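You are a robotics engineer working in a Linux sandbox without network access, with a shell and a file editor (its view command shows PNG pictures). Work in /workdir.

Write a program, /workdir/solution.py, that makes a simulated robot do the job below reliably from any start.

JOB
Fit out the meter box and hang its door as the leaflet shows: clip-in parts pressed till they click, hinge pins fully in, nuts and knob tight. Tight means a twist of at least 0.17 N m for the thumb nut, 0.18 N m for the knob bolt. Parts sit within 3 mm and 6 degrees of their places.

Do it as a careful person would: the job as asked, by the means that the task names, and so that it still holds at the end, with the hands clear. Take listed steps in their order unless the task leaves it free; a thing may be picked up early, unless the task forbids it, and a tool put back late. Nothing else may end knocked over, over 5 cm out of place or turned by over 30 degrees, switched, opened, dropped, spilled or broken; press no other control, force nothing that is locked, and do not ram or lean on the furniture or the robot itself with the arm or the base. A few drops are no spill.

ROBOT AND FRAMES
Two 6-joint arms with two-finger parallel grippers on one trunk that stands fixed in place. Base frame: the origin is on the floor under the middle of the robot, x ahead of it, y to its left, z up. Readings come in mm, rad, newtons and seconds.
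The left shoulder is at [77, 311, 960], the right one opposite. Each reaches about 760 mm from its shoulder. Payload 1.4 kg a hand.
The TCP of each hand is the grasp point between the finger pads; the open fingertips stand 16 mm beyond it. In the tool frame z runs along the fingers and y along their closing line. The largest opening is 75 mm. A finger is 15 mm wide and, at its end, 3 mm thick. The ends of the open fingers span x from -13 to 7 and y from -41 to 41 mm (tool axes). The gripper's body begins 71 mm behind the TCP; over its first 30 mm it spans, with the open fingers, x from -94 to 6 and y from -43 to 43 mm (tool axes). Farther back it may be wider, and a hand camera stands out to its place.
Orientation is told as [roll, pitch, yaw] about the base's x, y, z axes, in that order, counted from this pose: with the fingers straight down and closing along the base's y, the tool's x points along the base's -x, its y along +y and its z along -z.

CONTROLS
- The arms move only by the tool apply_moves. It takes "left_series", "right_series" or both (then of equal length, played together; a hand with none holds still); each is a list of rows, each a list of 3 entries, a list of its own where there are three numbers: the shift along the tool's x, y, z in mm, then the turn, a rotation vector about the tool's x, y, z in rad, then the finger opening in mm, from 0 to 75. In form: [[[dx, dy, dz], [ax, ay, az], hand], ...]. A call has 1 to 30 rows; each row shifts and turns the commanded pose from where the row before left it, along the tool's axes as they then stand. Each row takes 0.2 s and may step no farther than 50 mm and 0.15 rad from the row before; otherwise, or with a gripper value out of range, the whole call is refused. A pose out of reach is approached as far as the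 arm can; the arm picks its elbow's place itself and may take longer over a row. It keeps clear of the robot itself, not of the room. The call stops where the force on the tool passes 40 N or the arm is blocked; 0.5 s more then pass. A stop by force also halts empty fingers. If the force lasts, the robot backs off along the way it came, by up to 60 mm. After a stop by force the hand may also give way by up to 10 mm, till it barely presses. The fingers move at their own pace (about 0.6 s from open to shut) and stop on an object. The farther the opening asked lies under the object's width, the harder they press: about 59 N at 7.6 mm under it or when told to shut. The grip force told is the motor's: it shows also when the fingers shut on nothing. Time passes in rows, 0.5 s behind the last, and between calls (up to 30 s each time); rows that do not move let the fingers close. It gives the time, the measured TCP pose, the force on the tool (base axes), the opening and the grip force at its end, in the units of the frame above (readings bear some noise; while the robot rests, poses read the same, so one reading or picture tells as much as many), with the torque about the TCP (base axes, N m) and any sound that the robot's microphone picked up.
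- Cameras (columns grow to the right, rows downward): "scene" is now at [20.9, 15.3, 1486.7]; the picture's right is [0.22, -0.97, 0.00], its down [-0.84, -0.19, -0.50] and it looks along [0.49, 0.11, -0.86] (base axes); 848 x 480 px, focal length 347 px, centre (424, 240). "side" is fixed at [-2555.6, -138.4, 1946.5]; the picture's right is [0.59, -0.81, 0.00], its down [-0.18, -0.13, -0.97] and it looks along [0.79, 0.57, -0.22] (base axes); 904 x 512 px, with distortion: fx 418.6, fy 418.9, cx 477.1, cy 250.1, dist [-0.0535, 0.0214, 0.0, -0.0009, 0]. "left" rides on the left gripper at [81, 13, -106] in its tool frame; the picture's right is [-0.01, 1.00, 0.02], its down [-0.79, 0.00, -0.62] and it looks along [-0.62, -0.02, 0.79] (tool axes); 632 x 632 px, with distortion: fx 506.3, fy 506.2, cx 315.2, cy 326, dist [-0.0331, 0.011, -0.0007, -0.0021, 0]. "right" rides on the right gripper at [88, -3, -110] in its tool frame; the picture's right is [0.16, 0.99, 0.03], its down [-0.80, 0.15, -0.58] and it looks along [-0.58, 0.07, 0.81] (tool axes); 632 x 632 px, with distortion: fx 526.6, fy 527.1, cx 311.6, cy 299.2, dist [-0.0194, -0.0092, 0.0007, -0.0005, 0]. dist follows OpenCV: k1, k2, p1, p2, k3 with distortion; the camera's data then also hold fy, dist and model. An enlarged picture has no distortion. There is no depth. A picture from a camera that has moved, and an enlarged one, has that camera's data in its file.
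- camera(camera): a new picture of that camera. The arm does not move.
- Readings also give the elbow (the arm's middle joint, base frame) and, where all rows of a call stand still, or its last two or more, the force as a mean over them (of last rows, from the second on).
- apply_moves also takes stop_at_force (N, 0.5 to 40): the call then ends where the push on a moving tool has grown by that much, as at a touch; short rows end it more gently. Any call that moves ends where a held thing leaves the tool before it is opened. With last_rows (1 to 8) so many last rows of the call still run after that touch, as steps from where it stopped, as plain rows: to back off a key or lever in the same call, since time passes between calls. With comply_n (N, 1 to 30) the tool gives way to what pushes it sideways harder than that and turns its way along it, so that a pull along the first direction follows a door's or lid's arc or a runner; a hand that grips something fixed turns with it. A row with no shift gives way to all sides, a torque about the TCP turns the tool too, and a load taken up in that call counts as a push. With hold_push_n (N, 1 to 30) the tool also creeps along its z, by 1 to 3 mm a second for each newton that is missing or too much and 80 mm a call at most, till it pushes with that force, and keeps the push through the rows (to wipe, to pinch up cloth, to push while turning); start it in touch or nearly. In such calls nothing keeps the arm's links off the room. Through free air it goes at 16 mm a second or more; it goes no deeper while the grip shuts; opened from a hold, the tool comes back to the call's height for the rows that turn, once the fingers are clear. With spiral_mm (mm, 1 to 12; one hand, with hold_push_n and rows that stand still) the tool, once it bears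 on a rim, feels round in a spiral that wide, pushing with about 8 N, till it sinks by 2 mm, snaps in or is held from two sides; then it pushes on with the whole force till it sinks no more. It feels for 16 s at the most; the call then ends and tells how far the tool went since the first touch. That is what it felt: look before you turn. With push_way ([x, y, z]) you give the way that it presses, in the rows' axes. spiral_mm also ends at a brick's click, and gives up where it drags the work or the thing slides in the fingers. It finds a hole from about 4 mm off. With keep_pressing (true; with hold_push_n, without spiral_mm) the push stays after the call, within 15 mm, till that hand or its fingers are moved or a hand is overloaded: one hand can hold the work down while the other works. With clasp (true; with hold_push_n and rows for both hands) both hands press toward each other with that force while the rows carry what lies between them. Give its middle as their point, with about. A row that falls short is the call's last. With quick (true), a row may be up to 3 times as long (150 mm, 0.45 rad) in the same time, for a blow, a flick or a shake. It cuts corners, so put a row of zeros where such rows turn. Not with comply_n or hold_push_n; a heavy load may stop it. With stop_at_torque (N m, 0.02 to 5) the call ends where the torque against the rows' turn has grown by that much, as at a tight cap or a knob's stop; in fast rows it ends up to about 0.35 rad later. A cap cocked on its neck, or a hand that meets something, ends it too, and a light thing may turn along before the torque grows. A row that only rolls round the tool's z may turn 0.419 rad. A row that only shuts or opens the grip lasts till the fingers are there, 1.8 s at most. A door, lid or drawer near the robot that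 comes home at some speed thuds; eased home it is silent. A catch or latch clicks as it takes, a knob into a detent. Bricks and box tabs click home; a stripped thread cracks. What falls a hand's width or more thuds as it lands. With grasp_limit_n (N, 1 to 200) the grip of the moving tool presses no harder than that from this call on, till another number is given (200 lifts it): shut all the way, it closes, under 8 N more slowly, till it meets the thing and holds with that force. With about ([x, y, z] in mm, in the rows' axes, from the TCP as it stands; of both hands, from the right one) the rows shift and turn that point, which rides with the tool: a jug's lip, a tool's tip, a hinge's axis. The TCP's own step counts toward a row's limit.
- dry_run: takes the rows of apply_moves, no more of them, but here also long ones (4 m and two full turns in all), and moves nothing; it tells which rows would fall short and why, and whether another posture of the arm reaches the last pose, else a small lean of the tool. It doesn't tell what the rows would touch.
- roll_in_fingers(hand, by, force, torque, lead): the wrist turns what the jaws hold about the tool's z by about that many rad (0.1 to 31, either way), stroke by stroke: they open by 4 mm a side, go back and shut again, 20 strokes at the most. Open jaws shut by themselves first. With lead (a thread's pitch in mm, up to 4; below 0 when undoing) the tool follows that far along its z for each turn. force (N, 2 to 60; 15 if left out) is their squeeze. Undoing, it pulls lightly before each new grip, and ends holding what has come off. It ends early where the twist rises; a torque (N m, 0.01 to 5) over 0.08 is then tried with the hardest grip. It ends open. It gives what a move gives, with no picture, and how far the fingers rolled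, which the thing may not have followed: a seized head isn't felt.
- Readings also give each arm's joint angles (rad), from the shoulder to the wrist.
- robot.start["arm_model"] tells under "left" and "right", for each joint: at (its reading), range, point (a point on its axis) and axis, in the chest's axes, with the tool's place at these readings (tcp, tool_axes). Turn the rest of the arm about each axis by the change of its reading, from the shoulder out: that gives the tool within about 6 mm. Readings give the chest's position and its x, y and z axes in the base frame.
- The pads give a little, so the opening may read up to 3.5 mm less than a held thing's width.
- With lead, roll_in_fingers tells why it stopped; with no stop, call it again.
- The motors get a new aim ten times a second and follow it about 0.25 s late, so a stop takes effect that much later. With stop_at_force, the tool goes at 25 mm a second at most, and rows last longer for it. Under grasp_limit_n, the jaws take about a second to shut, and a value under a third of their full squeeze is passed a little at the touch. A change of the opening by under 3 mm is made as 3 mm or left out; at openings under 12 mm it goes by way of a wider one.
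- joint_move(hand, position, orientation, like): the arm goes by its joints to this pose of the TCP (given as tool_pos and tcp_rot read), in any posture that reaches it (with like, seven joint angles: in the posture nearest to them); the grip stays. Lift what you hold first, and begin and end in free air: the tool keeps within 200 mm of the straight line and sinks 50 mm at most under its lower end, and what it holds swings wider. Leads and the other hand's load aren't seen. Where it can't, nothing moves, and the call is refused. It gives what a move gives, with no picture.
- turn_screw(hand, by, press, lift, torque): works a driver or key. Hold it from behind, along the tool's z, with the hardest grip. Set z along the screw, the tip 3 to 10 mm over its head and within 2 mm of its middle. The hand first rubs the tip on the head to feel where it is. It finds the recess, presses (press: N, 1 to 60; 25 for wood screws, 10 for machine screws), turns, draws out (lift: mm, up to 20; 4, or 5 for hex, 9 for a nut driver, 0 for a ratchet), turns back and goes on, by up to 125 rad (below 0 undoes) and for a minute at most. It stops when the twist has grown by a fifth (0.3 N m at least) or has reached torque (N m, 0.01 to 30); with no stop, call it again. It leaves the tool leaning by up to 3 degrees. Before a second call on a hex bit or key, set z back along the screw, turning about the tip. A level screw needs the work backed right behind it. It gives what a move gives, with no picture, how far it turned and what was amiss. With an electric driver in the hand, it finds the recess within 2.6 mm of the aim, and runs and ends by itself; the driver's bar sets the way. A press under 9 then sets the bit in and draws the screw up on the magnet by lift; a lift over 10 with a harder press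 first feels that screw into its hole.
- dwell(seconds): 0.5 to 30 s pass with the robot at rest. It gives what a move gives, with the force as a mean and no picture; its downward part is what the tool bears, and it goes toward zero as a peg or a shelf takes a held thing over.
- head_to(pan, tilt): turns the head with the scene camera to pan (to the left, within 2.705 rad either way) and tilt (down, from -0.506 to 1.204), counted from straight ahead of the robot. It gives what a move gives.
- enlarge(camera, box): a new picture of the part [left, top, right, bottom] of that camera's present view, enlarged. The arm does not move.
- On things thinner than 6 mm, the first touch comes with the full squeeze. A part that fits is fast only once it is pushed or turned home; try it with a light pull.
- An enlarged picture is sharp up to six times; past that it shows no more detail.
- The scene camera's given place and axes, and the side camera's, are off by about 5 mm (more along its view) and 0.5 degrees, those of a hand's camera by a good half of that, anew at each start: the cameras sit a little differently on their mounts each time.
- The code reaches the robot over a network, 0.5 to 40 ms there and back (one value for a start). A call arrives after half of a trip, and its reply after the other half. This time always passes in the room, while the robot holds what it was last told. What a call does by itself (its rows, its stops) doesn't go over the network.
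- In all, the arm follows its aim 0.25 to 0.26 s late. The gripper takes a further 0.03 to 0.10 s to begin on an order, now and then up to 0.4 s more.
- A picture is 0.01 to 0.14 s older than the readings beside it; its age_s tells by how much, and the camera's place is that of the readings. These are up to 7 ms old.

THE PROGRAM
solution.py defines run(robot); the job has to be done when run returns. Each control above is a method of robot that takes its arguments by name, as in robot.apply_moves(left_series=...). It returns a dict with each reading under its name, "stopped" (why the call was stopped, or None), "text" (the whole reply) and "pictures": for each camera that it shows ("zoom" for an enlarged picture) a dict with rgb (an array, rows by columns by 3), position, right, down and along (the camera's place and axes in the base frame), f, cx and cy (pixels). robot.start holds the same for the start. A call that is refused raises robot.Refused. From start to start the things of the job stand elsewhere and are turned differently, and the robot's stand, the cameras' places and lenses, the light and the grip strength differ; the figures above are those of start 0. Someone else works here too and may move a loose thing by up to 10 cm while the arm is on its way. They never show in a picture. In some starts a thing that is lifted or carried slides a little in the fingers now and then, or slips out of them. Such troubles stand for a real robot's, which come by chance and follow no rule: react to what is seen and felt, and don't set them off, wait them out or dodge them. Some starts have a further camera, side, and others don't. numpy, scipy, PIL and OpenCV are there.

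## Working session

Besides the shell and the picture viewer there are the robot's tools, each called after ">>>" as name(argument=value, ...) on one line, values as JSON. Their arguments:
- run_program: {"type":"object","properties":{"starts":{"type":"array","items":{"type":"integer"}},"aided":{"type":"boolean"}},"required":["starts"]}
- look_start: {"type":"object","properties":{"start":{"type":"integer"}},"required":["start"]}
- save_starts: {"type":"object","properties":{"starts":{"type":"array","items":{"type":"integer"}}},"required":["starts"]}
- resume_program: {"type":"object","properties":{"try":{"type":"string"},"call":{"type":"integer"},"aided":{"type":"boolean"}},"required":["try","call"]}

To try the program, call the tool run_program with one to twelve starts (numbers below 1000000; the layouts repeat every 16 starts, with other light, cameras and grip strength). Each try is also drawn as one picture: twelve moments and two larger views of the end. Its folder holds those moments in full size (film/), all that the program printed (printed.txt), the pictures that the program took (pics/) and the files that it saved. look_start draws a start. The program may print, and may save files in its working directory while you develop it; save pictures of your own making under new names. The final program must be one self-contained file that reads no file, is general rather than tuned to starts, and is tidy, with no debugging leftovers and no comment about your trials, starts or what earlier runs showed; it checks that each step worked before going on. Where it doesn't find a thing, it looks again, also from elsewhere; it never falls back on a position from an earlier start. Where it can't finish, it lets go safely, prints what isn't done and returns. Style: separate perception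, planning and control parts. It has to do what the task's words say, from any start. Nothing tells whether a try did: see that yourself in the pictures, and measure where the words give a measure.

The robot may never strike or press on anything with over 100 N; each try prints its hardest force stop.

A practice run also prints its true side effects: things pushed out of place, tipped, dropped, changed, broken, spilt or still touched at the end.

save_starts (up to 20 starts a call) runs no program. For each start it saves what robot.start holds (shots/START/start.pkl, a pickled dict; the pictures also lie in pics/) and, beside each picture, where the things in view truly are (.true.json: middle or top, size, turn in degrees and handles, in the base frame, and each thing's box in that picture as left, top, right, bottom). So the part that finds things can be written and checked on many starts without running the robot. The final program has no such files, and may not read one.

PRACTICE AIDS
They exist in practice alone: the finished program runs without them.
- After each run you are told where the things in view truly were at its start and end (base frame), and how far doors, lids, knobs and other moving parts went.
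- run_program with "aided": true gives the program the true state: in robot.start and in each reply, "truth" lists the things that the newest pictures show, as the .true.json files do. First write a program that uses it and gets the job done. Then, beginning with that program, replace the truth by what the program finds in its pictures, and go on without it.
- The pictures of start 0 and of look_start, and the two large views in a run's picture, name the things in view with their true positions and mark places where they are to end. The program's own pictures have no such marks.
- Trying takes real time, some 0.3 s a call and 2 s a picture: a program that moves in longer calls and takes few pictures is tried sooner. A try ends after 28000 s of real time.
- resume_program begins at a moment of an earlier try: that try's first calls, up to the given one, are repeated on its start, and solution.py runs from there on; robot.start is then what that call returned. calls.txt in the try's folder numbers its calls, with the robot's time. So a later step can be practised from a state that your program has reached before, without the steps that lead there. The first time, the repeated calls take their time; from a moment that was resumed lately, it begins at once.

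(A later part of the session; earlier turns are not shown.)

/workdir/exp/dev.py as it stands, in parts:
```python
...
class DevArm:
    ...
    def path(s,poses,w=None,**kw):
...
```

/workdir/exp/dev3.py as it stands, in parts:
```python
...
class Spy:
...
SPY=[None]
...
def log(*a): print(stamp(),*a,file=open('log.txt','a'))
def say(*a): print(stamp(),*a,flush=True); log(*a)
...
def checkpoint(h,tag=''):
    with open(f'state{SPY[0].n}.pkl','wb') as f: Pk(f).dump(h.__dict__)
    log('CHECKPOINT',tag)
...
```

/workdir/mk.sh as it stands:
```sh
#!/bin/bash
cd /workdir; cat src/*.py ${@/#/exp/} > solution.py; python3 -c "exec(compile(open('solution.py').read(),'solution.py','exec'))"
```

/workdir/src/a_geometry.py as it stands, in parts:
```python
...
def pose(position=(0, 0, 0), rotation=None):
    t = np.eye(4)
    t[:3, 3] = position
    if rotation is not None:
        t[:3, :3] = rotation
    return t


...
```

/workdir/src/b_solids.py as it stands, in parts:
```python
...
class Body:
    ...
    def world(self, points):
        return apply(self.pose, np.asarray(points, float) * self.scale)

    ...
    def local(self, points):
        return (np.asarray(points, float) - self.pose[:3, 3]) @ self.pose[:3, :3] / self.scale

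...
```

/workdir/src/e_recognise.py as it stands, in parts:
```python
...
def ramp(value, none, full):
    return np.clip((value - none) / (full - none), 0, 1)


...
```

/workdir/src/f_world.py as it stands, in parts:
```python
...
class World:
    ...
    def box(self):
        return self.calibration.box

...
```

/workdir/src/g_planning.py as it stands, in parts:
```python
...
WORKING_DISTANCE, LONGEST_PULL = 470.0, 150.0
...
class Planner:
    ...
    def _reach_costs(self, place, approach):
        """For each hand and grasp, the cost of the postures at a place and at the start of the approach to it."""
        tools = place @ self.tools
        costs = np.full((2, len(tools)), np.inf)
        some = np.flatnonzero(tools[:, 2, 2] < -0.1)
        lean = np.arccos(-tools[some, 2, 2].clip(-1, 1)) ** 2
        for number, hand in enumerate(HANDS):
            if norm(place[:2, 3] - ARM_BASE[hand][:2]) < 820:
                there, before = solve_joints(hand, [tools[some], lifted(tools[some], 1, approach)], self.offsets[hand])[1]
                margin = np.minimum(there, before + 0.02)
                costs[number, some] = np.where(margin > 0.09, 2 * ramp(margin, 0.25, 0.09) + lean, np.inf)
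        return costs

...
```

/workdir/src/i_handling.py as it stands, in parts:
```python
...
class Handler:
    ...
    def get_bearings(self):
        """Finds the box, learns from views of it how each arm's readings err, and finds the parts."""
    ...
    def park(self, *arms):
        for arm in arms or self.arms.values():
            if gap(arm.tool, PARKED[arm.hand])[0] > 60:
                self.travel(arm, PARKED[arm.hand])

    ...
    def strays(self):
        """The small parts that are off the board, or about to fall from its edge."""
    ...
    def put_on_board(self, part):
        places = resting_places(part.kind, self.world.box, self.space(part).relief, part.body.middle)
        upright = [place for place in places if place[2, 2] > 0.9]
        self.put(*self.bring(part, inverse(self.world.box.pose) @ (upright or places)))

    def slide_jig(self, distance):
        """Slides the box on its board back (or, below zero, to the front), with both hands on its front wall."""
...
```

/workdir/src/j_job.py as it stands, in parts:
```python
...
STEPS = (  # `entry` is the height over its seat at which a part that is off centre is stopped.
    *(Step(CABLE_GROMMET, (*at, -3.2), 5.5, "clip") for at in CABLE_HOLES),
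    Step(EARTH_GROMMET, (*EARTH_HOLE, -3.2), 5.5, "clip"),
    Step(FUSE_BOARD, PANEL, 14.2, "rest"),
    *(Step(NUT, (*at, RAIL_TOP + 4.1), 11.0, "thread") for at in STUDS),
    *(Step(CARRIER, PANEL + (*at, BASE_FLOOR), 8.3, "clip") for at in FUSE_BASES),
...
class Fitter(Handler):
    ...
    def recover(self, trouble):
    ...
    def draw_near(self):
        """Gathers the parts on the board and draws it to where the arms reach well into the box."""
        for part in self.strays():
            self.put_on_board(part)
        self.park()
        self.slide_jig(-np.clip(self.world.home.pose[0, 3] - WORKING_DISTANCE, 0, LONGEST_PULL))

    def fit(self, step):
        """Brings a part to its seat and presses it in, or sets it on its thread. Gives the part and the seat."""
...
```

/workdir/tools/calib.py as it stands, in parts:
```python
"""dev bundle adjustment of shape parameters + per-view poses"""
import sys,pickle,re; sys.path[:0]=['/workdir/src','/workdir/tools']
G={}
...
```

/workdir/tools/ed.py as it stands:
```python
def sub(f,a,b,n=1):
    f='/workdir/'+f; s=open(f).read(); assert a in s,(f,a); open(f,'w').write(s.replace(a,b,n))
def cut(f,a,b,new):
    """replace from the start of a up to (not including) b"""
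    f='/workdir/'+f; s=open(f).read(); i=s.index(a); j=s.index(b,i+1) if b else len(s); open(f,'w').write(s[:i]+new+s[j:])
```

```bash
cd /workdir && cat src/i_handling.py src/j_job.py
```

```text
# ======================================================================================
# Control, part 2: picking parts up, carrying them and setting them down.
# ======================================================================================

class Handler:
    """Moves parts about with one hand at a time, while the other one is parked."""

    def __init__(self, robot):
        self.robot, self.world = robot, World(robot)
        self.calibration = self.world.calibration
        self.arms = {hand: Arm(robot, hand, self.calibration) for hand in HANDS}
        self.latest_pick = None

    def get_bearings(self):
        """Finds the box, learns from views of it how each arm's readings err, and finds the parts."""
        world = self.world
        for hand, arm in self.arms.items():
            arm.get_in_step(PARKED[hand])
        world.find_box()
        for hand, arm in self.arms.items():
            arm.opening, seen = 30.0, 0
            for joints in viewing_postures(hand, self.calibration.mount(hand), world.box, 14):
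                if seen < 7:
                    arm.fly([arm.joints, joints])
                    view = world.hand_view(arm)
                    if seen < 3:
                        world.sight_fingers(arm, view)
                    if world.sight(arm, view, world.box.middle, 0.38):
                        world.note_grey(view, hand)
                        seen += 1
            arm.fly([arm.joints, arm.solve(PARKED[hand])[0]])
            if seen < 4:
                raise Trouble(f"the {hand} camera does not show the box")
        world.take_stock()

    @property
    def offsets(self):
        return {hand: self.calibration[hand, "offset"] for hand in HANDS}

    def space(self, *without):
        cameras = {hand: tuple(np.rint(self.calibration.mounts[hand][:3, 3])) for hand in HANDS}
        return Space(self.world.relief(*without), self.world.home, cameras)

    def travel(self, arm, tool):
        """Goes through the air to a pose, clear of what stands on the bench."""
        if not arm.in_step:
            arm.get_in_step()
        goal = reachable_near(arm.hand, tool)
        corners = self.space().route(arm.hand, arm.target, goal, max(arm.opening, arm.width), arm.load)
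        if not corners:
            raise Trouble("there is no free way")
        arm.fly(corners)

    def park(self, *arms):
        for arm in arms or self.arms.values():
            if gap(arm.tool, PARKED[arm.hand])[0] > 60:
                self.travel(arm, PARKED[arm.hand])

    def call_up(self, hand):
        """Parks the other arm, and uses the free view that this gives to see whether the box has moved."""
        other = self.arms[HANDS[hand == "left"]]
        if gap(other.tool, PARKED[other.hand])[0] > 60:
            self.park()
            self.world.track_jig()
        return self.arms[hand]

    def roomy_opening(self, arm, tool, width, space):
        """A wide opening for a grasp that still leaves the fingers room."""
        def merit(opening):
            return min(space.clearance(tool[None], space.balls(arm.hand, opening)).min(), 4.0) + 0.3 * opening

        return max((min(width + spare, 75) for spare in (5, 7, 9, 12, 16)), key=merit)

    def pick(self, part, grasp):
        """Looks at a part from close by, takes it and lifts it. Gives the arm."""
        world, arm, self.latest_pick = self.world, self.call_up(grasp.hand), (part, grasp)
        tool = part.body.pose @ grasp.tool
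        arm.opening, up = self.roomy_opening(arm, tool, grasp.width, self.space(part)), way_out(tool)
        rise = max(part.body.corners[:, 2].max() + 12 - apply(tool, (0, 0, FINGERTIP))[2], 22)
        self.travel(arm, lifted(tool, rise, up))
        self.look_at(arm, part)
        tool = part.body.pose @ grasp.tool
        if gap(arm.tool, lifted(tool, rise, up))[0] > 2.5:
            arm.glide(lifted(tool, rise - 4, up))
        arm.home_in(tool, 1.6, up)
        arm.set_fingers(0)
        if not -4.5 < arm.width - grasp.width < 3:
            raise Trouble(f"the fingers shut to {arm.width} mm on the {grasp.width:.1f} mm of the {part.kind.name}")
        arm.take(part, centred(inverse(arm.tool) @ part.body.pose, inverse(grasp.tool)))
        arm.glide(lifted(arm.tool, HOVER))
        if not world.sight_load(arm, world.hand_view(arm)):
            raise Trouble(f"the {part.kind.name} sits badly in the fingers")
        return arm

    def hover(self, arm, place, height, axis=Z):
        """Carries the load to over a place, and looks how hand and load stand."""
        self.travel(arm, lifted(place @ inverse(arm.load.pose), height, axis))
        self.check(arm, place)

    def check(self, arm, place):
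        view = self.world.hand_view(arm)
        self.world.sight(arm, view, place[:3, 3])
        if not any(self.world.sight_load(arm, view, doubt) for doubt in (1.0, 4.0)):
            raise Trouble(f"the {arm.part.kind.name} has slipped in the fingers")

    def release(self, arm):
        """Lets go of the load and draws back."""
        tool, held = arm.tool, arm.held
        arm.set_fingers(self.roomy_opening(arm, tool, arm.width + 2, self.space()))
        arm.drop().body = held
        arm.glide(lifted(tool, 15, way_out(tool)))
        arm.rise(max(held.corners[:, 2].max() + 14 - apply(arm.tool, (0, 0, FINGERTIP))[2], 8))

    def lower(self, arm, place):
        tool = place @ inverse(arm.load.pose)
        path = arm.line(tool)
        arm.follow(path + arm.line(tool, -(arm.weight + 0.8) * Z, place[:3, 3], start=path[-1]))
        self.release(arm)

    def put(self, arm, place):
        part = arm.part
        self.hover(arm, place, HOVER)
        self.lower(arm, place)
        self.look_at(arm, part)

    def look_at(self, arm, part):
        view = self.world.hand_view(arm)
        self.world.sight(arm, view, part.body.middle)
        if not self.world.sight_part(view, part):
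            part.body = None
            self.world.find_missing(self.world.finder(view, arm.hand), 0.4)
            raise Trouble(f"the {part.kind.name} is no longer where it was")

    def search(self):
        """Looks with the hands, into the box and over both ends of the board, for parts that the head doesn't see."""
        world = self.world
        for hand, side in (("left", 0), ("left", -1), ("right", 0), ("right", 1)):
            spot = world.box.at(world.box.place(pose((300 * side, -70, 0))))
            for joints in viewing_postures(hand, self.calibration.mount(hand), spot, 4):
                if not all(part.body for part in world.parts):
                    arm = self.call_up(hand)
                    self.travel(arm, forward(hand, joints))
                    view = world.hand_view(arm)
                    world.sight(arm, view, spot.middle)
                    world.find_missing(world.finder(view, hand), 0.4)

    def stops(self, part, near):
        """The places where a part may be set down."""
        box, relief = self.world.box, self.space(part).relief
        if part.kind.large:
            return wide_resting_places(part.kind, box, self.world.home, relief)
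        return resting_places(part.kind, box, relief, near)

    def get_clear(self, arm):
        """After trouble: eases off, sets down what the hand still holds and parks it."""
        if not arm.in_step:
            arm.get_in_step()
        if gap(arm.tool, PARKED[arm.hand])[0] < 60 and not arm.part:
            return
        arm.fly([arm.target, arm.joints])
        if arm.part and (arm.width < 0.5 * arm.grip or arm.part.fitted):
            arm.drop()
        if not arm.part and arm.width > 3:
            arm.set_fingers(max(arm.opening, arm.width + 8))
        arm.rise(35)
        if arm.part:
            places = (np.array(self.stops(arm.part, arm.held.middle))[:, None] @ arm.part.kind.alike).reshape(-1, 4, 4)
            place = places[nearest_pose(arm.hand, arm.joints, places @ inverse(arm.load.pose), self.space(), arm.width + 8)]
            self.travel(arm, lifted(place @ inverse(arm.load.pose), HOVER))
            self.lower(arm, place)
        self.park(arm)

    def bring(self, part, goals, approach=HOVER * Z):
        """Takes a part in a grasp that suits one of some places, setting it down on the way if need be.

        The places are in the box's frame. Gives the arm and the place that it suits, in the room.
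        """
        for _ in range(5):
            box = self.world.box
            planner = Planner(part.kind, box.scale, self.space(part), self.offsets, part.failed_grasps)
            transfer = planner.first_transfer(part.body.pose, box.pose @ goals, self.stops(part, part.body.middle), approach)
            if not transfer:
                break
            arm = self.pick(part, transfer.grasp)
            place = self.world.box.pose @ inverse(box.pose) @ transfer.place
            if transfer.final:
                return arm, place
            self.put(arm, place)
        raise Trouble(f"no grasp takes the {part.kind.name} to its place")

    def strays(self):
        """The small parts that are off the board, or about to fall from its edge."""
        box = self.world.box

        def astray(body):
            x, y, _ = box.local(body.middle)
            return box.local(body.corners)[:, 2].min() < BOARD_TOP - 4 or y < BOARD_Y[0] + 12 or abs(x) > BOARD_X[1] - 8

        return [part for part in self.world.parts if part.body and not part.kind.large and astray(part.body)]

    def put_on_board(self, part):
        places = resting_places(part.kind, self.world.box, self.space(part).relief, part.body.middle)
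        upright = [place for place in places if place[2, 2] > 0.9]
        self.put(*self.bring(part, inverse(self.world.box.pose) @ (upright or places)))

    def slide_jig(self, distance):
        """Slides the box on its board back (or, below zero, to the front), with both hands on its front wall."""
        box, way, touches = self.world.box, math.copysign(1, distance) * self.world.box.pose[:3, 1], {}
        for side, arm in zip((-1, 1), self.arms.values()):
            arm.opening = 0.0
            touches[arm] = wall_pose(arm.hand, box, side * 85, distance, self.calibration[arm.hand, "offset"])
            self.travel(arm, shifted(touches[arm], 35 * Z - 8 * way))
            self.world.sight(arm, self.world.hand_view(arm), touches[arm][:3, 3])
            arm.glide(shifted(touches[arm], -7 * way))
        gone, force = 0.0, 3.0
        try:
            while gone < abs(distance) - 5 and force < 24:
                ahead = min(gone + 8, abs(distance))
                drive({arm: arm.line(shifted(touch, ahead * way), force * way, speed=15) for arm, touch in touches.items()})
                step = np.mean([(arm.tool - touch)[:3, 3] @ way for arm, touch in touches.items()]) - 0.2 * force - gone
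                gone, force = max(gone + step, 0), force + np.clip(0.2 * (ahead - gone - step), -1.5, 1.5)
        finally:
            drive({arm: arm.line(shifted(touch, (gone - 8) * way)) for arm, touch in touches.items()})
            self.world.move_jig(pose(gone * way))
            for arm in touches:
                arm.fly([arm.target, reachable_near(arm.hand, lifted(arm.tool, 40))])
            self.park()
            self.world.track_jig(10.0)


def centred(found, planned):
    """Where a part comes to sit in the tool's frame, once the closing fingers have squared and centred it."""
    middle = apply(found @ inverse(planned), (0, 0, 10))
    square = turned(found, rotvec(swing(found[:3, :3] @ planned[1, :3], Y)), middle)
    return shifted(square, -middle[1] * Y)


# ======================================================================================
# Control, part 3: fitting the parts, in the leaflet's order.
# ======================================================================================

Step = collections.namedtuple("Step", "kind seat entry fastening turn", defaults=[np.eye(3)])
PANEL = np.array([0, 27.5, RAIL_TOP])
STEPS = (  # `entry` is the height over its seat at which a part that is off centre is stopped.
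    *(Step(CABLE_GROMMET, (*at, -3.2), 5.5, "clip") for at in CABLE_HOLES),
    Step(EARTH_GROMMET, (*EARTH_HOLE, -3.2), 5.5, "clip"),
    Step(FUSE_BOARD, PANEL, 14.2, "rest"),
    *(Step(NUT, (*at, RAIL_TOP + 4.1), 11.0, "thread") for at in STUDS),
    *(Step(CARRIER, PANEL + (*at, BASE_FLOOR), 8.3, "clip") for at in FUSE_BASES),
    Step(LINK, PANEL + (*LINK_FRAME, 4.1), 5.0, "clip"),
    Step(SWITCH, PANEL + (*SWITCH_FRAME, 4.1), 5.0, "clip"),
    Step(METER, PANEL + (*METER_FRAME, 4.1), 5.0, "clip"),
    Step(COVER, PANEL + (*METER_FRAME, 4.1) + (0, -31.45, 7.9), 10.3, "clip"),
    Step(DOOR, (0, 0, 49.0), 11.0, "rest"),
    *(Step(PIN, (side * (HINGE_END - 43.5), HINGE_Y, HINGE_Z), 43.5, "pin", rot(side * Y * math.pi / 2)) for side in (-1, 1)),
    Step(KNOB, (*KNOB_HOLE, 48.5), 14.0, "thread"),
    Step(WINDOW, (*CUT_OUT, 58.5), 4.0, "clip"))
PITCH, SNUG, TIGHT = 1.0, 0.14, 0.24


class Fitter(Handler):
    def persist(self, action, *arguments):
        """Carries out an action; after trouble, frees the hands, looks the bench over and tries again."""
        trouble = None
        for _ in range(8):
            try:
                if trouble:
                    self.recover(trouble)
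                return action(*arguments)
            except (Trouble, self.robot.Refused) as error:
                trouble = error
        raise trouble

    def recover(self, trouble):
        if self.latest_pick:
            (part, grasp), self.latest_pick = self.latest_pick, None
            part.failed_grasps.append(grasp)
        for arm in self.arms.values():
            self.get_clear(arm)
        self.world.track_jig(6.0)
        self.world.survey()
        self.search()

    def draw_near(self):
        """Gathers the parts on the board and draws it to where the arms reach well into the box."""
        for part in self.strays():
            self.put_on_board(part)
        self.park()
        self.slide_jig(-np.clip(self.world.home.pose[0, 3] - WORKING_DISTANCE, 0, LONGEST_PULL))

    def fit(self, step):
        """Brings a part to its seat and presses it in, or sets it on its thread. Gives the part and the seat."""
        box, axis = self.world.box, self.world.box.pose[:3, :3] @ step.turn[:, 2]
        seat, entry = pose(np.multiply(step.seat, box.scale), step.turn), step.entry * box.scale
        parts = [part for part in self.world.parts if part.kind is step.kind and part.body and not part.fitted]
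        if not parts:
            raise Trouble(f"no {step.kind.name} is to be seen")
        part = min(parts, key=lambda part: norm(part.body.middle - box.world(step.seat)))
        arm, place = self.bring(part, [seat], (entry + 18) * axis)
        self.enter(arm, place, entry)
        if step.fastening == "clip":
            self.clip_in(arm, place)
        elif step.fastening == "thread":
            height = self.misfit(arm, place)[0]
            self.release(arm)
            part.body = part.body.at(lifted(place, height))
        else:
            self.bed_down(arm, place)
        part.fitted = True
        return part, place

    def misfit(self, arm, place):
        """Looks how far the load still stands out of its seat, at its worst corner, and how far it is aside."""
        self.check(arm, place)
        shifts = arm.held.corners - arm.load.at(place).corners
        return (shifts @ place[:3, 2]).max(), norm(cross((arm.held.pose - place)[:3, 3], place[:3, 2]))

    def enter(self, arm, place, entry):
        """Offers the load to its seat with a light push, again and again, till it is past the rim."""
        axis, mouth = place[:3, 2], lifted(place, entry, place[:3, 2])
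        if self.space().blindness(arm.hand, lifted([mouth @ inverse(arm.load.pose)], 10), mouth[:3, 3] + 10 * Z)[0] > 0.5:
            self.hover(arm, lifted(mouth, 18, axis), 27)
        self.hover(arm, mouth, 18, axis)
        for _ in range(12):
            arm.glide(lifted(mouth @ inverse(arm.load.pose), 7, axis))
            self.check(arm, place)
            tool = mouth @ inverse(arm.load.pose)
            path = arm.line(tool, speed=12)
            arm.follow(path + arm.line(lifted(tool, -min(entry / 2, 6), axis), -3 * axis, place[:3, 3], start=path[-1]))
            height, aside = self.misfit(arm, place)
            if height < entry - min(0.3 * entry, 3) and aside < 4 or "snap" in arm.sounds:
                return
        raise Trouble(f"the {arm.part.kind.name} does not enter its seat")

    def press(self, arm, tool, axis, point, forces):
        """Presses harder and harder, till something is heard to snap in. Tells whether it did."""
        for force in forces:
            if "snap" not in arm.sounds:
                arm.glide(tool, -force * axis, point)
        arm.glide(tool)
        return "snap" in arm.sounds

    def clip_in(self, arm, place):
        """Presses the load till it clicks: first as it is held, then with the fingertips on its top."""
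        part, tool, axis = arm.part, place @ inverse(arm.load.pose), place[:3, 2]
        opening = arm.width - 10 if arm.width > 27 else 0
        clicked = self.press(arm, tool, axis, place[:3, 3], (10, 16, 22))
        self.release(arm)
        part.body = part.body.at(place)
        if not clicked:
            tool, point = pressing_pose(part.body, tool, opening)
            arm.set_fingers(opening)
            arm.home_in(lifted(tool, 4, axis), 2.0, axis)
            arm.glide(lifted(tool, 1, axis), -3 * axis, point)
            clicked = self.press(arm, tool, axis, point, (12, 18, 24, 29, 33, 36))
            arm.glide(lifted(tool, 14, axis))
        if not clicked:
            raise Trouble(f"the {part.kind.name} does not click")

    def bed_down(self, arm, place):
        """Pushes a part that only rests or slides in its seat all the way in, and lets go of it."""
        part, axis = arm.part, place[:3, 2]
        for force in (3, 7, 12):
            arm.glide(place @ inverse(arm.load.pose), -(arm.weight + force) * axis, place[:3, 3], speed=20)
            if self.misfit(arm, place)[0] < 2.5:
                arm.glide(place @ inverse(arm.load.pose), -arm.weight * Z, place[:3, 3])
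                self.release(arm)
                part.body = part.body.at(place)
                return
        raise Trouble(f"the {part.kind.name} does not go right in")

    def tighten(self, part, place):
        """Screws a nut or bolt down, stroke by stroke, till it is tight."""
        world, axis = self.world, place[:3, 3]
        plan = turning_stroke(part.kind, world.box.scale, place, self.space(part), self.offsets)
        if not plan:
            raise Trouble(f"no hand can turn the {part.kind.name}")
        arm, stroke, width = self.call_up(plan[0]), plan[1], plan[2]
        arm.opening, twists = width + STROKE_PLAY, [0.0]
        self.travel(arm, lifted(stroke[0], part.body.pose[2, 3] - axis[2] + 22))
        world.sight(arm, world.hand_view(arm), axis)
        height, index = part.body.pose[2, 3] - axis[2], 0
        while sum(twist > TIGHT for twist in twists[-6:]) < 3:
            tools = lifted(stroke, max(height, 0))
            if height < -4 * PITCH:
                raise Trouble(f"the {part.kind.name} does not come tight")
            if index == len(stroke) - 1:
                arm.set_fingers(width + STROKE_PLAY)
                arm.follow(arm.arc(tools[-1], axis, index * STROKE_STEP))
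                index = 0
                world.sight(arm, world.hand_view(arm), axis)
            elif twists[-1] > TIGHT:
                arm.set_fingers(width + STROKE_PLAY)
            if arm.opening:
                arm.home_in(tools[index], 1.8)
                arm.set_fingers(0)
                if not -4.5 < arm.width - width < 3:
                    raise Trouble(f"the fingers missed the {part.kind.name}")
            steps = min(2 if max(twists[-3:]) > SNUG else 6, len(stroke) - 1 - index)
            arm.follow(arm.arc(tools[index], axis, -steps * STROKE_STEP, -1.5 * Z))
            index, height = index + steps, height - PITCH * steps * STROKE_STEP / (2 * math.pi)
            part.body = part.body.at(lifted(place, max(height, 0)))
            twists.append(arm.twist)
        arm.set_fingers(width + STROKE_PLAY)
        arm.glide(lifted(tools[index], 15))
        arm.rise(12)
        view = world.hand_view(arm)
        world.sight(arm, view, axis)
        if world.sight_depth(view, part) and part.body.pose[2, 3] > axis[2] + 2:
            raise Trouble(f"the {part.kind.name} is stuck short of its seat")
        part.body = part.body.at(place)
```

```bash
cd /workdir && cat exp/dev3.py exp/f1.py exp/g1.py tools/d_plan.py tools/d_find.py tools/ed.py tools/dbg.py
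```

```text
import pickle, time, os, traceback
np.set_printoptions(precision=2,suppress=True,linewidth=200)
class Spy:
    def __init__(s,r): s.r=r; s.start=r.start; s.Refused=r.Refused; s.n=0; s.truth=[]; s.last=r.start; s.t0=time.time()
    def __getattr__(s,name):
        f=getattr(s.r,name)
        def g(**kw):
            s.n+=1; o=f(**kw)
            if o.get('truth'): s.truth=o['truth']
            if 'left_tool_pos' in o:
                s.last=o
                if name=='apply_moves' and note().strip(): log('NOTE',note())
            return o
        return g
SPY=[None]
def stamp(): return f'[{SPY[0].n} {SPY[0].last["clock"]:.0f}s]'
def log(*a): print(stamp(),*a,file=open('log.txt','a'))
def say(*a): print(stamp(),*a,flush=True); log(*a)
def note(): return ' | '.join(l for l in SPY[0].last['text'].split('\n') if not l.startswith(('clock','left','right','chest','head','stops so far')))
def tr(name): return [(t['centre'],t['yaw'],t['tilt']) for t in SPY[0].truth if t['name']==name]
def drawn(v,bs,name,others=(),zoom=1):
    im=cv2.resize(v.rgb,None,fx=zoom,fy=zoom,interpolation=cv2.INTER_CUBIC)
    if bs:
        e=EdgeSet(v,bs,others,np.zeros(3),3000)
        for u in (e.pixels+.5)*zoom-.5: cv2.circle(im,tuple((u*16).astype(int)),6,(255,0,255),-1,cv2.LINE_AA,4)
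    os.makedirs('dbg',exist_ok=True); cv2.imwrite(f'dbg/{SPY[0].n:04d}_{name.replace(" ","_")}.jpg',im[:,:,::-1],[1,85])
_align=align
LAST=[None]
def align(*a,**k):
    LAST[0]=_align(*a,**k); return LAST[0]
def fs(): f=LAST[0]; return f'{f.score:.2f} n{f.samples} {f.twist[:3].round(1)} {(f.twist[3:]/DEG).round(1)}'
def hook(cls,name,after=None,before=None):
    f=getattr(cls,name)
    def g(s,*a,**k):
        if before: before(s,*a,**k)
        r=f(s,*a,**k)
        if after: after(s,r,*a,**k)
        return r
    setattr(cls,name,g)
def off(arm,place,world):
    d=arm.held.pose@inverse(place); R=world.box.pose[:3,:3]; t=pose_twist(d,place[:3,3]); return f'{(t[:3]@R).round(1)} {(t[3:]@R/DEG).round(1)}'
def lean(T): return f'{math.acos(np.clip(-T[2,2],-1,1))/DEG:.0f}'
hook(World,'sight',lambda s,r,arm,view,*a,**k: log('   sight',fs()))
hook(World,'sight_part',lambda s,r,view,part,*a,**k:(log('   part',part.kind.name,fs()),drawn(view,[part.body],'part_'+part.kind.name)))
hook(World,'sight_depth',lambda s,r,view,part,*a,**k:(log('   depth',part.kind.name,r,fs()),drawn(view,[part.body],'depth_'+part.kind.name,s.bodies(part))))
def _load(s,r,arm,view,*a,**k):
    log('   load',fs(),'w',arm.width); v=copy.copy(view); v.blockers=v.blockers[:1]; drawn(v,[arm.held]+s.jig[:1]+[p.body for p in s.parts if p.fitted and p.body],'load_'+arm.part.kind.name)
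hook(World,'sight_load',_load)
hook(World,'track_jig',lambda s,r,*a,**k:log('   jig',fs(),s.calibration['box']))
FD=[None]
hook(World,'finder',lambda s,r,*a:FD.__setitem__(0,r))
hook(World,'survey',lambda s,r,*a:(log('survey missing',[p.kind.name for p in s.parts if not p.body]),drawn(FD[0].view.reduced(2),[p.body for p in s.parts if p.body and not p.fitted],'survey')))
hook(Finder,'confirms',lambda s,r,body,*a:log('   confirm',body.middle.round(),fs()))
hook(Finder,'find',lambda s,r,kind,*a:log('   find',kind.name,[(round(float(g.score),2),g.body.middle.round()) for g in r]))
hook(Arm,'home_in',lambda s,r,goal,*a,**k:log('   home',(s.tool-goal)[:3,3].round(1)))
ARC=[0]
hook(Arm,'arc',lambda s,r,t,a,ang,*x:ARC.__setitem__(0,ang))
hook(Arm,'follow',lambda s,r,p:(ARC[0]<0 and log(f'   twist {s.twist:.2f} by {ARC[0]/DEG:.0f}',s.width,lean(s.tool),((solve_joints(s.hand,s.command)[0]-s.posture.reading)/DEG).round(1)),ARC.__setitem__(0,0)))
hook(Fitter,'misfit',lambda s,r,*a:log('  misfit',np.round(r,1)))
hook(Arm,'glide',lambda s,r,goal,*a,**k: a and norm(a[0])>5 and log('   push',round(norm(a[0])),(s.tool-goal)[:3,3].round(1),SPY[0].last[s.hand+'_wrist_force']))
hook(Handler,'pick',lambda s,r,part,grasp,*a:log('pick',part.kind.name,grasp.hand,f'{grasp.width:.1f} reads {r.width} lean',lean(r.tool),'grip',SPY[0].last[r.hand+'_grip_force'],'tip',apply(inverse(r.load.pose),(0,0,FINGERTIP)).round(1),'plan',apply(grasp.tool,(0,0,FINGERTIP)).round(1)))
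hook(Handler,'check',lambda s,r,arm,place,*a:log('  off',off(arm,place,s.world),'lean',lean(arm.tool)))
hook(Fitter,'recover',None,lambda s,t:(say('TROUBLE',str(t)[:110]),log(''.join([f'{x.name}:{x.lineno} ' for x in traceback.extract_tb(t.__traceback__) if x.name!='g']))))
class Pk(pickle.Pickler):
    def persistent_id(s,o):
        if isinstance(o,Spy): return 'SPY'
        if isinstance(o,(Kind,Shape,type)):
            for k,v in globals().items():
                if v is o: return k
                if isinstance(v,Kind) and v.shape is o: return k+'.shape'
class Un(pickle.Unpickler):
    def persistent_load(s,k): return SPY[0] if k=='SPY' else eval(k)
def checkpoint(h,tag=''):
    with open(f'state{SPY[0].n}.pkl','wb') as f: Pk(f).dump(h.__dict__)
    log('CHECKPOINT',tag)
def restore(robot,run,n):
    SPY[0]=Spy(robot); h=Fitter.__new__(Fitter); h.__dict__.update(Un(open(f'/workdir/runs/{run}/state{n}.pkl','rb')).load()); SPY[0].n=n; return h
def run(robot):
    robot=SPY[0]=Spy(robot); h=Fitter(robot); w=h.world; h.get_bearings()
    pull=min(w.box.pose[0,3]-WORKING_DISTANCE,LONGEST_PULL)
    h.persist(h.clear_the_way); h.slide_jig(-pull); checkpoint(h,'pulled')
    for i,step in enumerate(STEPS[:14]):
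        part=h.persist(h.fit,step); checkpoint(h,f'{i} {step.kind.name}')
        if step.fastening=='thread': h.persist(h.tighten,part,h.seat_of(step)); checkpoint(h,f'{i} tight')
    h.park(); checkpoint(h,'end'); say('done',f'{time.time()-robot.t0:.0f}s real')
def pressing_pose(body, tool, opening):
    axis = body.pose[:3, 2]
    edge, along = (np.clip(-60 * axis @ tool[:3, 0], -6, 6), 0, FINGERTIP), unit(cross(tool[:3, 1], axis))
    tool = shifted(tool, along * ((body.pose[:3, 3] - apply(tool, edge)) @ along))
    balls, heights = gripper_balls(round(opening), (90, 0, -118)), np.arange(45, -1, -0.25)
    touching = (body.distance(apply(tool, balls[:, :3]) + heights[:, None, None] * axis) < balls[:, 3]).any(1)
    tool = shifted(tool, heights[touching.argmax()] * axis)
    return tool, apply(tool, edge)
def run(robot):
    h=restore(robot,'030_start1',240); w=h.world; step=STEPS[1]; seat=h.seat_of(step)
    part=[p for p in w.parts if p.kind is step.kind and not p.fitted][0]
    arm,place=h.bring(part,seat@step.kind.alike); h.enter(arm,place,step.entry*w.box.scale)
    tip=lambda:(apply(arm.tool,(0,0,FINGERTIP))-w.box.world((*CABLE_HOLES[1],FLOOR))).round(1)
    tool=place@inverse(arm.load.pose); say('entered tip',tip())
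    for f in (10,16,22,28,34,3):
        arm.glide(tool,-f*Z,place[:3,3]); t0=tip(); v=w.hand_view(arm); w.sight(arm,v,place[:3,3]); t1=tip(); w.sight_load(arm,v,3.0)
        say(f,'tip read',t0,'seen',t1,'load',fs(),off(arm,place,w),SPY[0].last[arm.hand+'_wrist_force'],arm.width,arm.sounds,[t[0] for t in tr('cable grommet')])
    h.release(arm); body=part.body.at(place); tool,point=pressing_pose(body,tool,0)
    arm.set_fingers(0); arm.glide(lifted(tool,8)); w.sight(arm,w.hand_view(arm),point); arm.glide(tool,speed=12)
    for f in (3,10,16,22,28,32,36):
        arm.glide(tool,-f*Z,point); t0=tip(); v=w.hand_view(arm); w.sight(arm,v,place[:3,3]); t1=tip(); drawn(v,[body],'press')
        say(f,'tip read',t0,'seen',t1,SPY[0].last[arm.hand+'_wrist_force'],arm.sounds,[t[0] for t in tr('cable grommet')])
    arm.glide(tool); arm.rise(30)
from calib import *
import time
J=pickle.load(open('/workdir/data/jigs2.pkl','rb')); Fd=pickle.load(open('/workdir/data/found.pkl','rb'))
K={k.name:k for k,_ in LOOSE}
cams={h:(85,0,-110) for h in HANDS}; offs={h:np.zeros(6) for h in HANDS}
for n in [int(a) for a in sys.argv[1:]] or range(16):
    T,s,_=J[n]; home=Body(BOX,T,s); M=pose(-T[:3,1]*np.clip(T[0,3]-WORKING_DISTANCE,0,LONGEST_PULL)); T=M@T; box=Body(BOX,T,s); jig=[Body(x,T,s) for x in(BOX,BOARD,RACK_SHAPE)]
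    parts=[Part(K[k],Body(K[k].shape,M@p,s)) for k,p in Fd[n]]+[Part(k,Body(k.shape,box.place(p),s)) for k,p in zip((KNOB,PIN,PIN),[KNOB_IN_RACK]+PINS_IN_RACK)]; o=f'{n:2d} x{T[0,3]:4.0f} y{T[1,3]:4.0f}'; t0=time.time()
    jig0=[b.at(home.pose) for b in jig]
    for p in parts: p.body=p.body.at(inverse(M)@p.body.pose)
    class H: world=type('W',(),dict(box=home,parts=parts))
    for p in Handler.strays(H):
        rel=bench_relief(home,jig0+[q.body for q in parts if q is not p]); P=Planner(p.kind,s,Space(rel,home,cams),offs); o+=' '+p.kind.name.split()[-1][:2]+':'
        for i in range(5):
            pl=resting_places(p.kind,home,rel,p.body.middle); t=P.first_transfer(p.body.pose,[x for x in pl if x[2,2]>.9],pl,HOVER*Z)
            if not t: o+='X'; break
            lean=lambda pl:math.acos(-(pl@t.grasp.tool)[2,2].clip(-1,1))/DEG
            o+=f'{t.grasp.hand[0].upper()}{lean(p.body.pose):.0f}>{lean(t.place):.0f}'; p.body=p.body.at(t.place)
            if t.final: break
    o+=' |'
    for p in parts: p.body=p.body.at(M@p.body.pose)
    for st in STEPS:
        kind=st.kind; seat=box.place(pose(st.seat,st.turn))
        p=min((p for p in parts if p.kind is kind and not p.fitted),key=lambda p:norm(p.body.middle-seat[:3,3])); goals=[seat]; o+=' '+kind.name.split()[-1][:2]+':'
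        rel=bench_relief(home,jig+[q.body for q in parts if q is not p]); sp=Space(rel,home,cams); P=Planner(kind,s,sp,offs)
        for i in range(5):
            t=P.first_transfer(p.body.pose,goals,wide_resting_places(kind,box,home,rel) if kind.large else resting_places(kind,box,rel,p.body.middle),(st.entry*s+18)*seat[:3,2])
            if not t: o+='X'; break
            lean=lambda pl:math.acos(-(pl@t.grasp.tool)[2,2].clip(-1,1))/DEG
            o+=f'{t.grasp.hand[0].upper()}{lean(p.body.pose):.0f}>{lean(t.place):.0f}'; p.body=p.body.at(t.place)
            if t.final: break
        p.body=p.body.at(seat); p.fitted=True
        if st.fastening=='thread':
            r=turning_stroke(kind,s,seat,sp,offs); o+=f'({r[0][0]}{len(r[1])*7.5-7.5:.0f}@{math.acos(-r[1][0][2,2].clip(-1,1))/DEG:.0f})' if r else '(X)'
    print(o,f'{time.time()-t0:.0f}s',flush=True)
from calib import *
import time
J=pickle.load(open('/workdir/data/jigs2.pkl','rb')); ims=[]; res={}
ORDER=[(DOOR,1),(FUSE_BOARD,1),(METER,1),(WINDOW,1),(SWITCH,1),(COVER,1),(CARRIER,3),(LINK,1),(CABLE_GROMMET,2),(EARTH_GROMMET,1),(NUT,2)]
def crop(m,b,r=45):
    u=m.project(b.middle).astype(int); r=int(max(r,b.radius*2.2)); p=dict(m.p); x,y=max(u[0]-r,0),max(u[1]-r,0); p['rgb']=m.rgb[y:u[1]+r,x:u[0]+r]; p['cx']-=x; p['cy']-=y; v=V(p); v.pose=m.pose
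    return cv2.resize(draw(v,[b],3),(190,190),interpolation=cv2.INTER_AREA)
if __name__=='__main__':
  for n in [int(a) for a in sys.argv[1:]] or range(16):
    L=pickle.load(open(f'/workdir/data/scene{n}.pkl','rb')); T,s,C=J[n]; m=V(stitch(L[1:])); m.pose=C; t0=time.time()
    known=[Body(x,T,s) for x in(BOX,BOARD,RACK_SHAPE)]; F=Finder(m,known[0],known[0],np.median(m.rgb[tuple(m.project(known[0].world(np.random.default_rng(0).uniform(BOX.low, BOX.high, (400, 3))))[:,::-1].astype(int).T)],axis=0)); o=f'{n:2d}'; res[n]=[]
    known+=[Body(k.shape,T@pose(p[:3,3]*s,p[:3,:3]),s) for k,p in zip((KNOB,PIN,PIN),[KNOB_IN_RACK]+PINS_IN_RACK)]
    for kind,c in ORDER:
        f=F.find(kind,c+1,known,bench_relief(known[0],known[:3]+[b for b in known[3:] if b.radius>90])); o+=' '+kind.name.split()[-1][:2]; tr=[t for t in L[0]['truth'] if t['name']==kind.name]
        for sc,b,lean,_ in f[:c]:
            known.append(b); o+=f' {sc*100:.0f}'; res[n].append((kind.name,b.pose)); tilt=math.acos(np.clip(b.pose[2,2],-1,1))/DEG; bad=lean or (tilt>20 and kind not in(CARRIER,SWITCH))
            if tr:
                t=min(tr,key=lambda t:norm(t['centre']-b.middle)); e=norm(t['centre']-b.middle)-0.008*norm(b.middle-known[2].middle)
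                if e>3.5 or abs(tilt-t['tilt'])>6: o+=f'(!{e:.0f} t{tilt:.0f}/{t["tilt"]:.0f})'; bad=True
            if bad: ims.append((crop(m,b),f'{n} {kind.name[-5:]} {tilt:.0f}'))
        o+=f'|{f[c][0]*100:.0f}' if len(f)>c else '|-' if len(f)==c else ' MISSING'
    print(o,f'{time.time()-t0:.0f}s')
  ims=ims[:50]; sheet([i[0] for i in ims],10,'/tmp/s.jpg',[i[1] for i in ims])
  if len(res)==16: pickle.dump(res,open('/workdir/data/found.pkl','wb'))
def sub(f,a,b,n=1):
    f='/workdir/'+f; s=open(f).read(); assert a in s,(f,a); open(f,'w').write(s.replace(a,b,n))
def cut(f,a,b,new):
    """replace from the start of a up to (not including) b"""
    f='/workdir/'+f; s=open(f).read(); i=s.index(a); j=s.index(b,i+1) if b else len(s); open(f,'w').write(s[:i]+new+s[j:])
import sys,glob,cv2,os
from sheet import sheet
# dbg.py RUN COLS SIZE [from to | pattern]
run,cols,size=sys.argv[1],int(sys.argv[2]),int(sys.argv[3]); F=sorted(glob.glob(f'/workdir/runs/{run}/dbg/*.jpg')); a=sys.argv[4:]
if a and ':' in a[0]: lo,hi=map(int,a[0].split(':')); F=[f for f in F if lo<=int(os.path.basename(f)[:4])<=hi]
elif a: F=[f for f in F if any((x.zfill(4) if x.isdigit() else x) in os.path.basename(f) for x in a)]
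ims=[cv2.imread(f)[:,:,::-1] for f in F]; ims=[cv2.resize(i,None,fx=size/i.shape[1],fy=size/i.shape[1],interpolation=cv2.INTER_AREA) for i in ims]
sheet(ims,cols,'/tmp/s.jpg',[os.path.basename(f)[:-4] for f in F]); print(len(F))
```

```bash
cd /workdir && mkdir -p bak/32 && cp -r src exp bak/32/ && cat > /tmp/e.py <<'E'
import sys; sys.path.insert(0,'/workdir/tools')
from ed import *
sub('src/g_planning.py','''        lean = np.arccos(-tools[some, 2, 2].clip(-1, 1)) ** 2
''','''        lean = np.arccos(-tools[some, 2, 2].clip(-1, 1))
        lean = lean ** 2 + 3 * ramp(lean, 0.95, 1.45)
''')
cut('src/j_job.py','    def draw_near','    def fit(','''    def draw_near(self):
        """Gathers the parts on the board and draws it to where the arms reach well into the box."""
        for part in self.strays():
            self.put_on_board(part)
        self.shift_to(-np.clip(self.world.home.pose[0, 3] - WORKING_DISTANCE, 0, LONGEST_PULL))

    def shift_to(self, offset):
        """Slides the board till it stands that far behind the place where it was found."""
        distance = offset - self.world.home.local(self.world.box.pose[:3, 3])[1] * self.world.box.scale
        if abs(distance) > 15:
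            self.park()
            self.slide_jig(distance)

''')
E
python3 /tmp/e.py
cat > exp/f1.py <<'E'
def START(): return int(os.getcwd().split('start')[-1].split('_')[0])
def steps(h,which):
    for i in which:
        step=STEPS[i]
        try:
            part,place=h.persist(h.fit,step); checkpoint(h,f'{i} {step.kind.name}')
            if step.fastening=='thread': h.persist(h.tighten,part,place); checkpoint(h,f'{i} tight')
            log('STEP',i,step.kind.name,'ok')
        except Trouble as t: say('FAILED',i,step.kind.name,t); return
E
cat > exp/f2.py <<'E'
def persist(self,action,*a):
    trouble=None
    for _ in range(2):
        try:
            if trouble: self.recover(trouble)
            return action(*a)
        except (Trouble,self.robot.Refused) as e: trouble=e
    log(''.join([f'{x.name}:{x.lineno} ' for x in traceback.extract_tb(trouble.__traceback__) if x.name!='g'])); raise trouble
Fitter.persist=persist
def run(robot):
    robot=SPY[0]=Spy(robot); h=Fitter(robot); w=h.world; h.get_bearings(); checkpoint(h,'bearings')
    h.persist(h.draw_near); checkpoint(h,'pulled')
    steps(h,[13,14,15,16,17] if START() in (0,5) else [3,10,11,12])
    h.park(); checkpoint(h,'end'); say('done',f'{time.time()-robot.t0:.0f}s real')
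E
./mk.sh dev3.py f1.py f2.py; cd tools; export OMP_NUM_THREADS=1; python3 d_plan.py 0 5 1 2
```

```text
 0 x 470 y  73 li:R0>0 gr:L7>8 nu:L16>15 | gr:L7>8 gr:L0>0 gr:L0>0 bo:R30>30 nu:L8>8(l135@0) nu:R7>8(r150@8) ca:R8>8R45>45 ca:R0>0R30>30L45>45 ca:L41>45L30>30 li:R23>23 sw:R0>0R38>52L8>8 me:R0>0L30>30 co:R30>30 do:L7>8 pi:L38>40 pi:L27>28R18>62 bo:L0>0(l180@0) wi:L8>8 9s
 5 x 471 y  99 wi:L27>8 gr:R0>0 gr:R24>23 nu:L26>30 | gr:L0>0 gr:R0>0 gr:L30>30 bo:R23>23L15>15 nu:L0>0(l135@0) nu:L0>0(r135@15) ca:L45>45L23>23 ca:L30>30 ca:R30>30 li:R22>23 sw:R0>0L23>23 me:R0>0L30>30 co:R38>38 do:L8>8 pi:L30>30 pi:L30>35R5>5R25>33 bo:L0>0(l180@0) wi:L8>8 9s
 1 x 471 y -67 ca:L45>45 ca:R22>68 gr:R0>0 gr:R22>23 nu:R7>8 | gr:R0>0 gr:R0>0 gr:L0>0 bo:R23>23 nu:L7>8(l142@8) nu:R8>8(r142@0) ca:R15>15 ca:R0>0R45>45 ca:R30>30 li:R0>0 sw:R30>30 me:R15>15 co:R22>23 do:L30>30 pi:L38>47 pi:L8>3R33>38 bo:L8>8(r180@0) wi:R22>23 9s
 2 x 470 y 100 wi:L0>0 ca:R8>8L45>45 gr:L28>15 gr:R52>38 gr:R15>15 nu:L15>15 | gr:L0>0 gr:L0>0 gr:L0>0 bo:R15>15L15>15 nu:L0>0(l128@0) nu:L1>0(l150@15) ca:L15>15 ca:R30>30 ca:R22>68L30>30 li:R23>23 sw:R0>0L45>45L15>15 me:L23>23 co:R37>38 do:L0>0 pi:L30>33 pi:L23>28R10>76 bo:L0>0(l180@0) wi:L8>8 11s
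```

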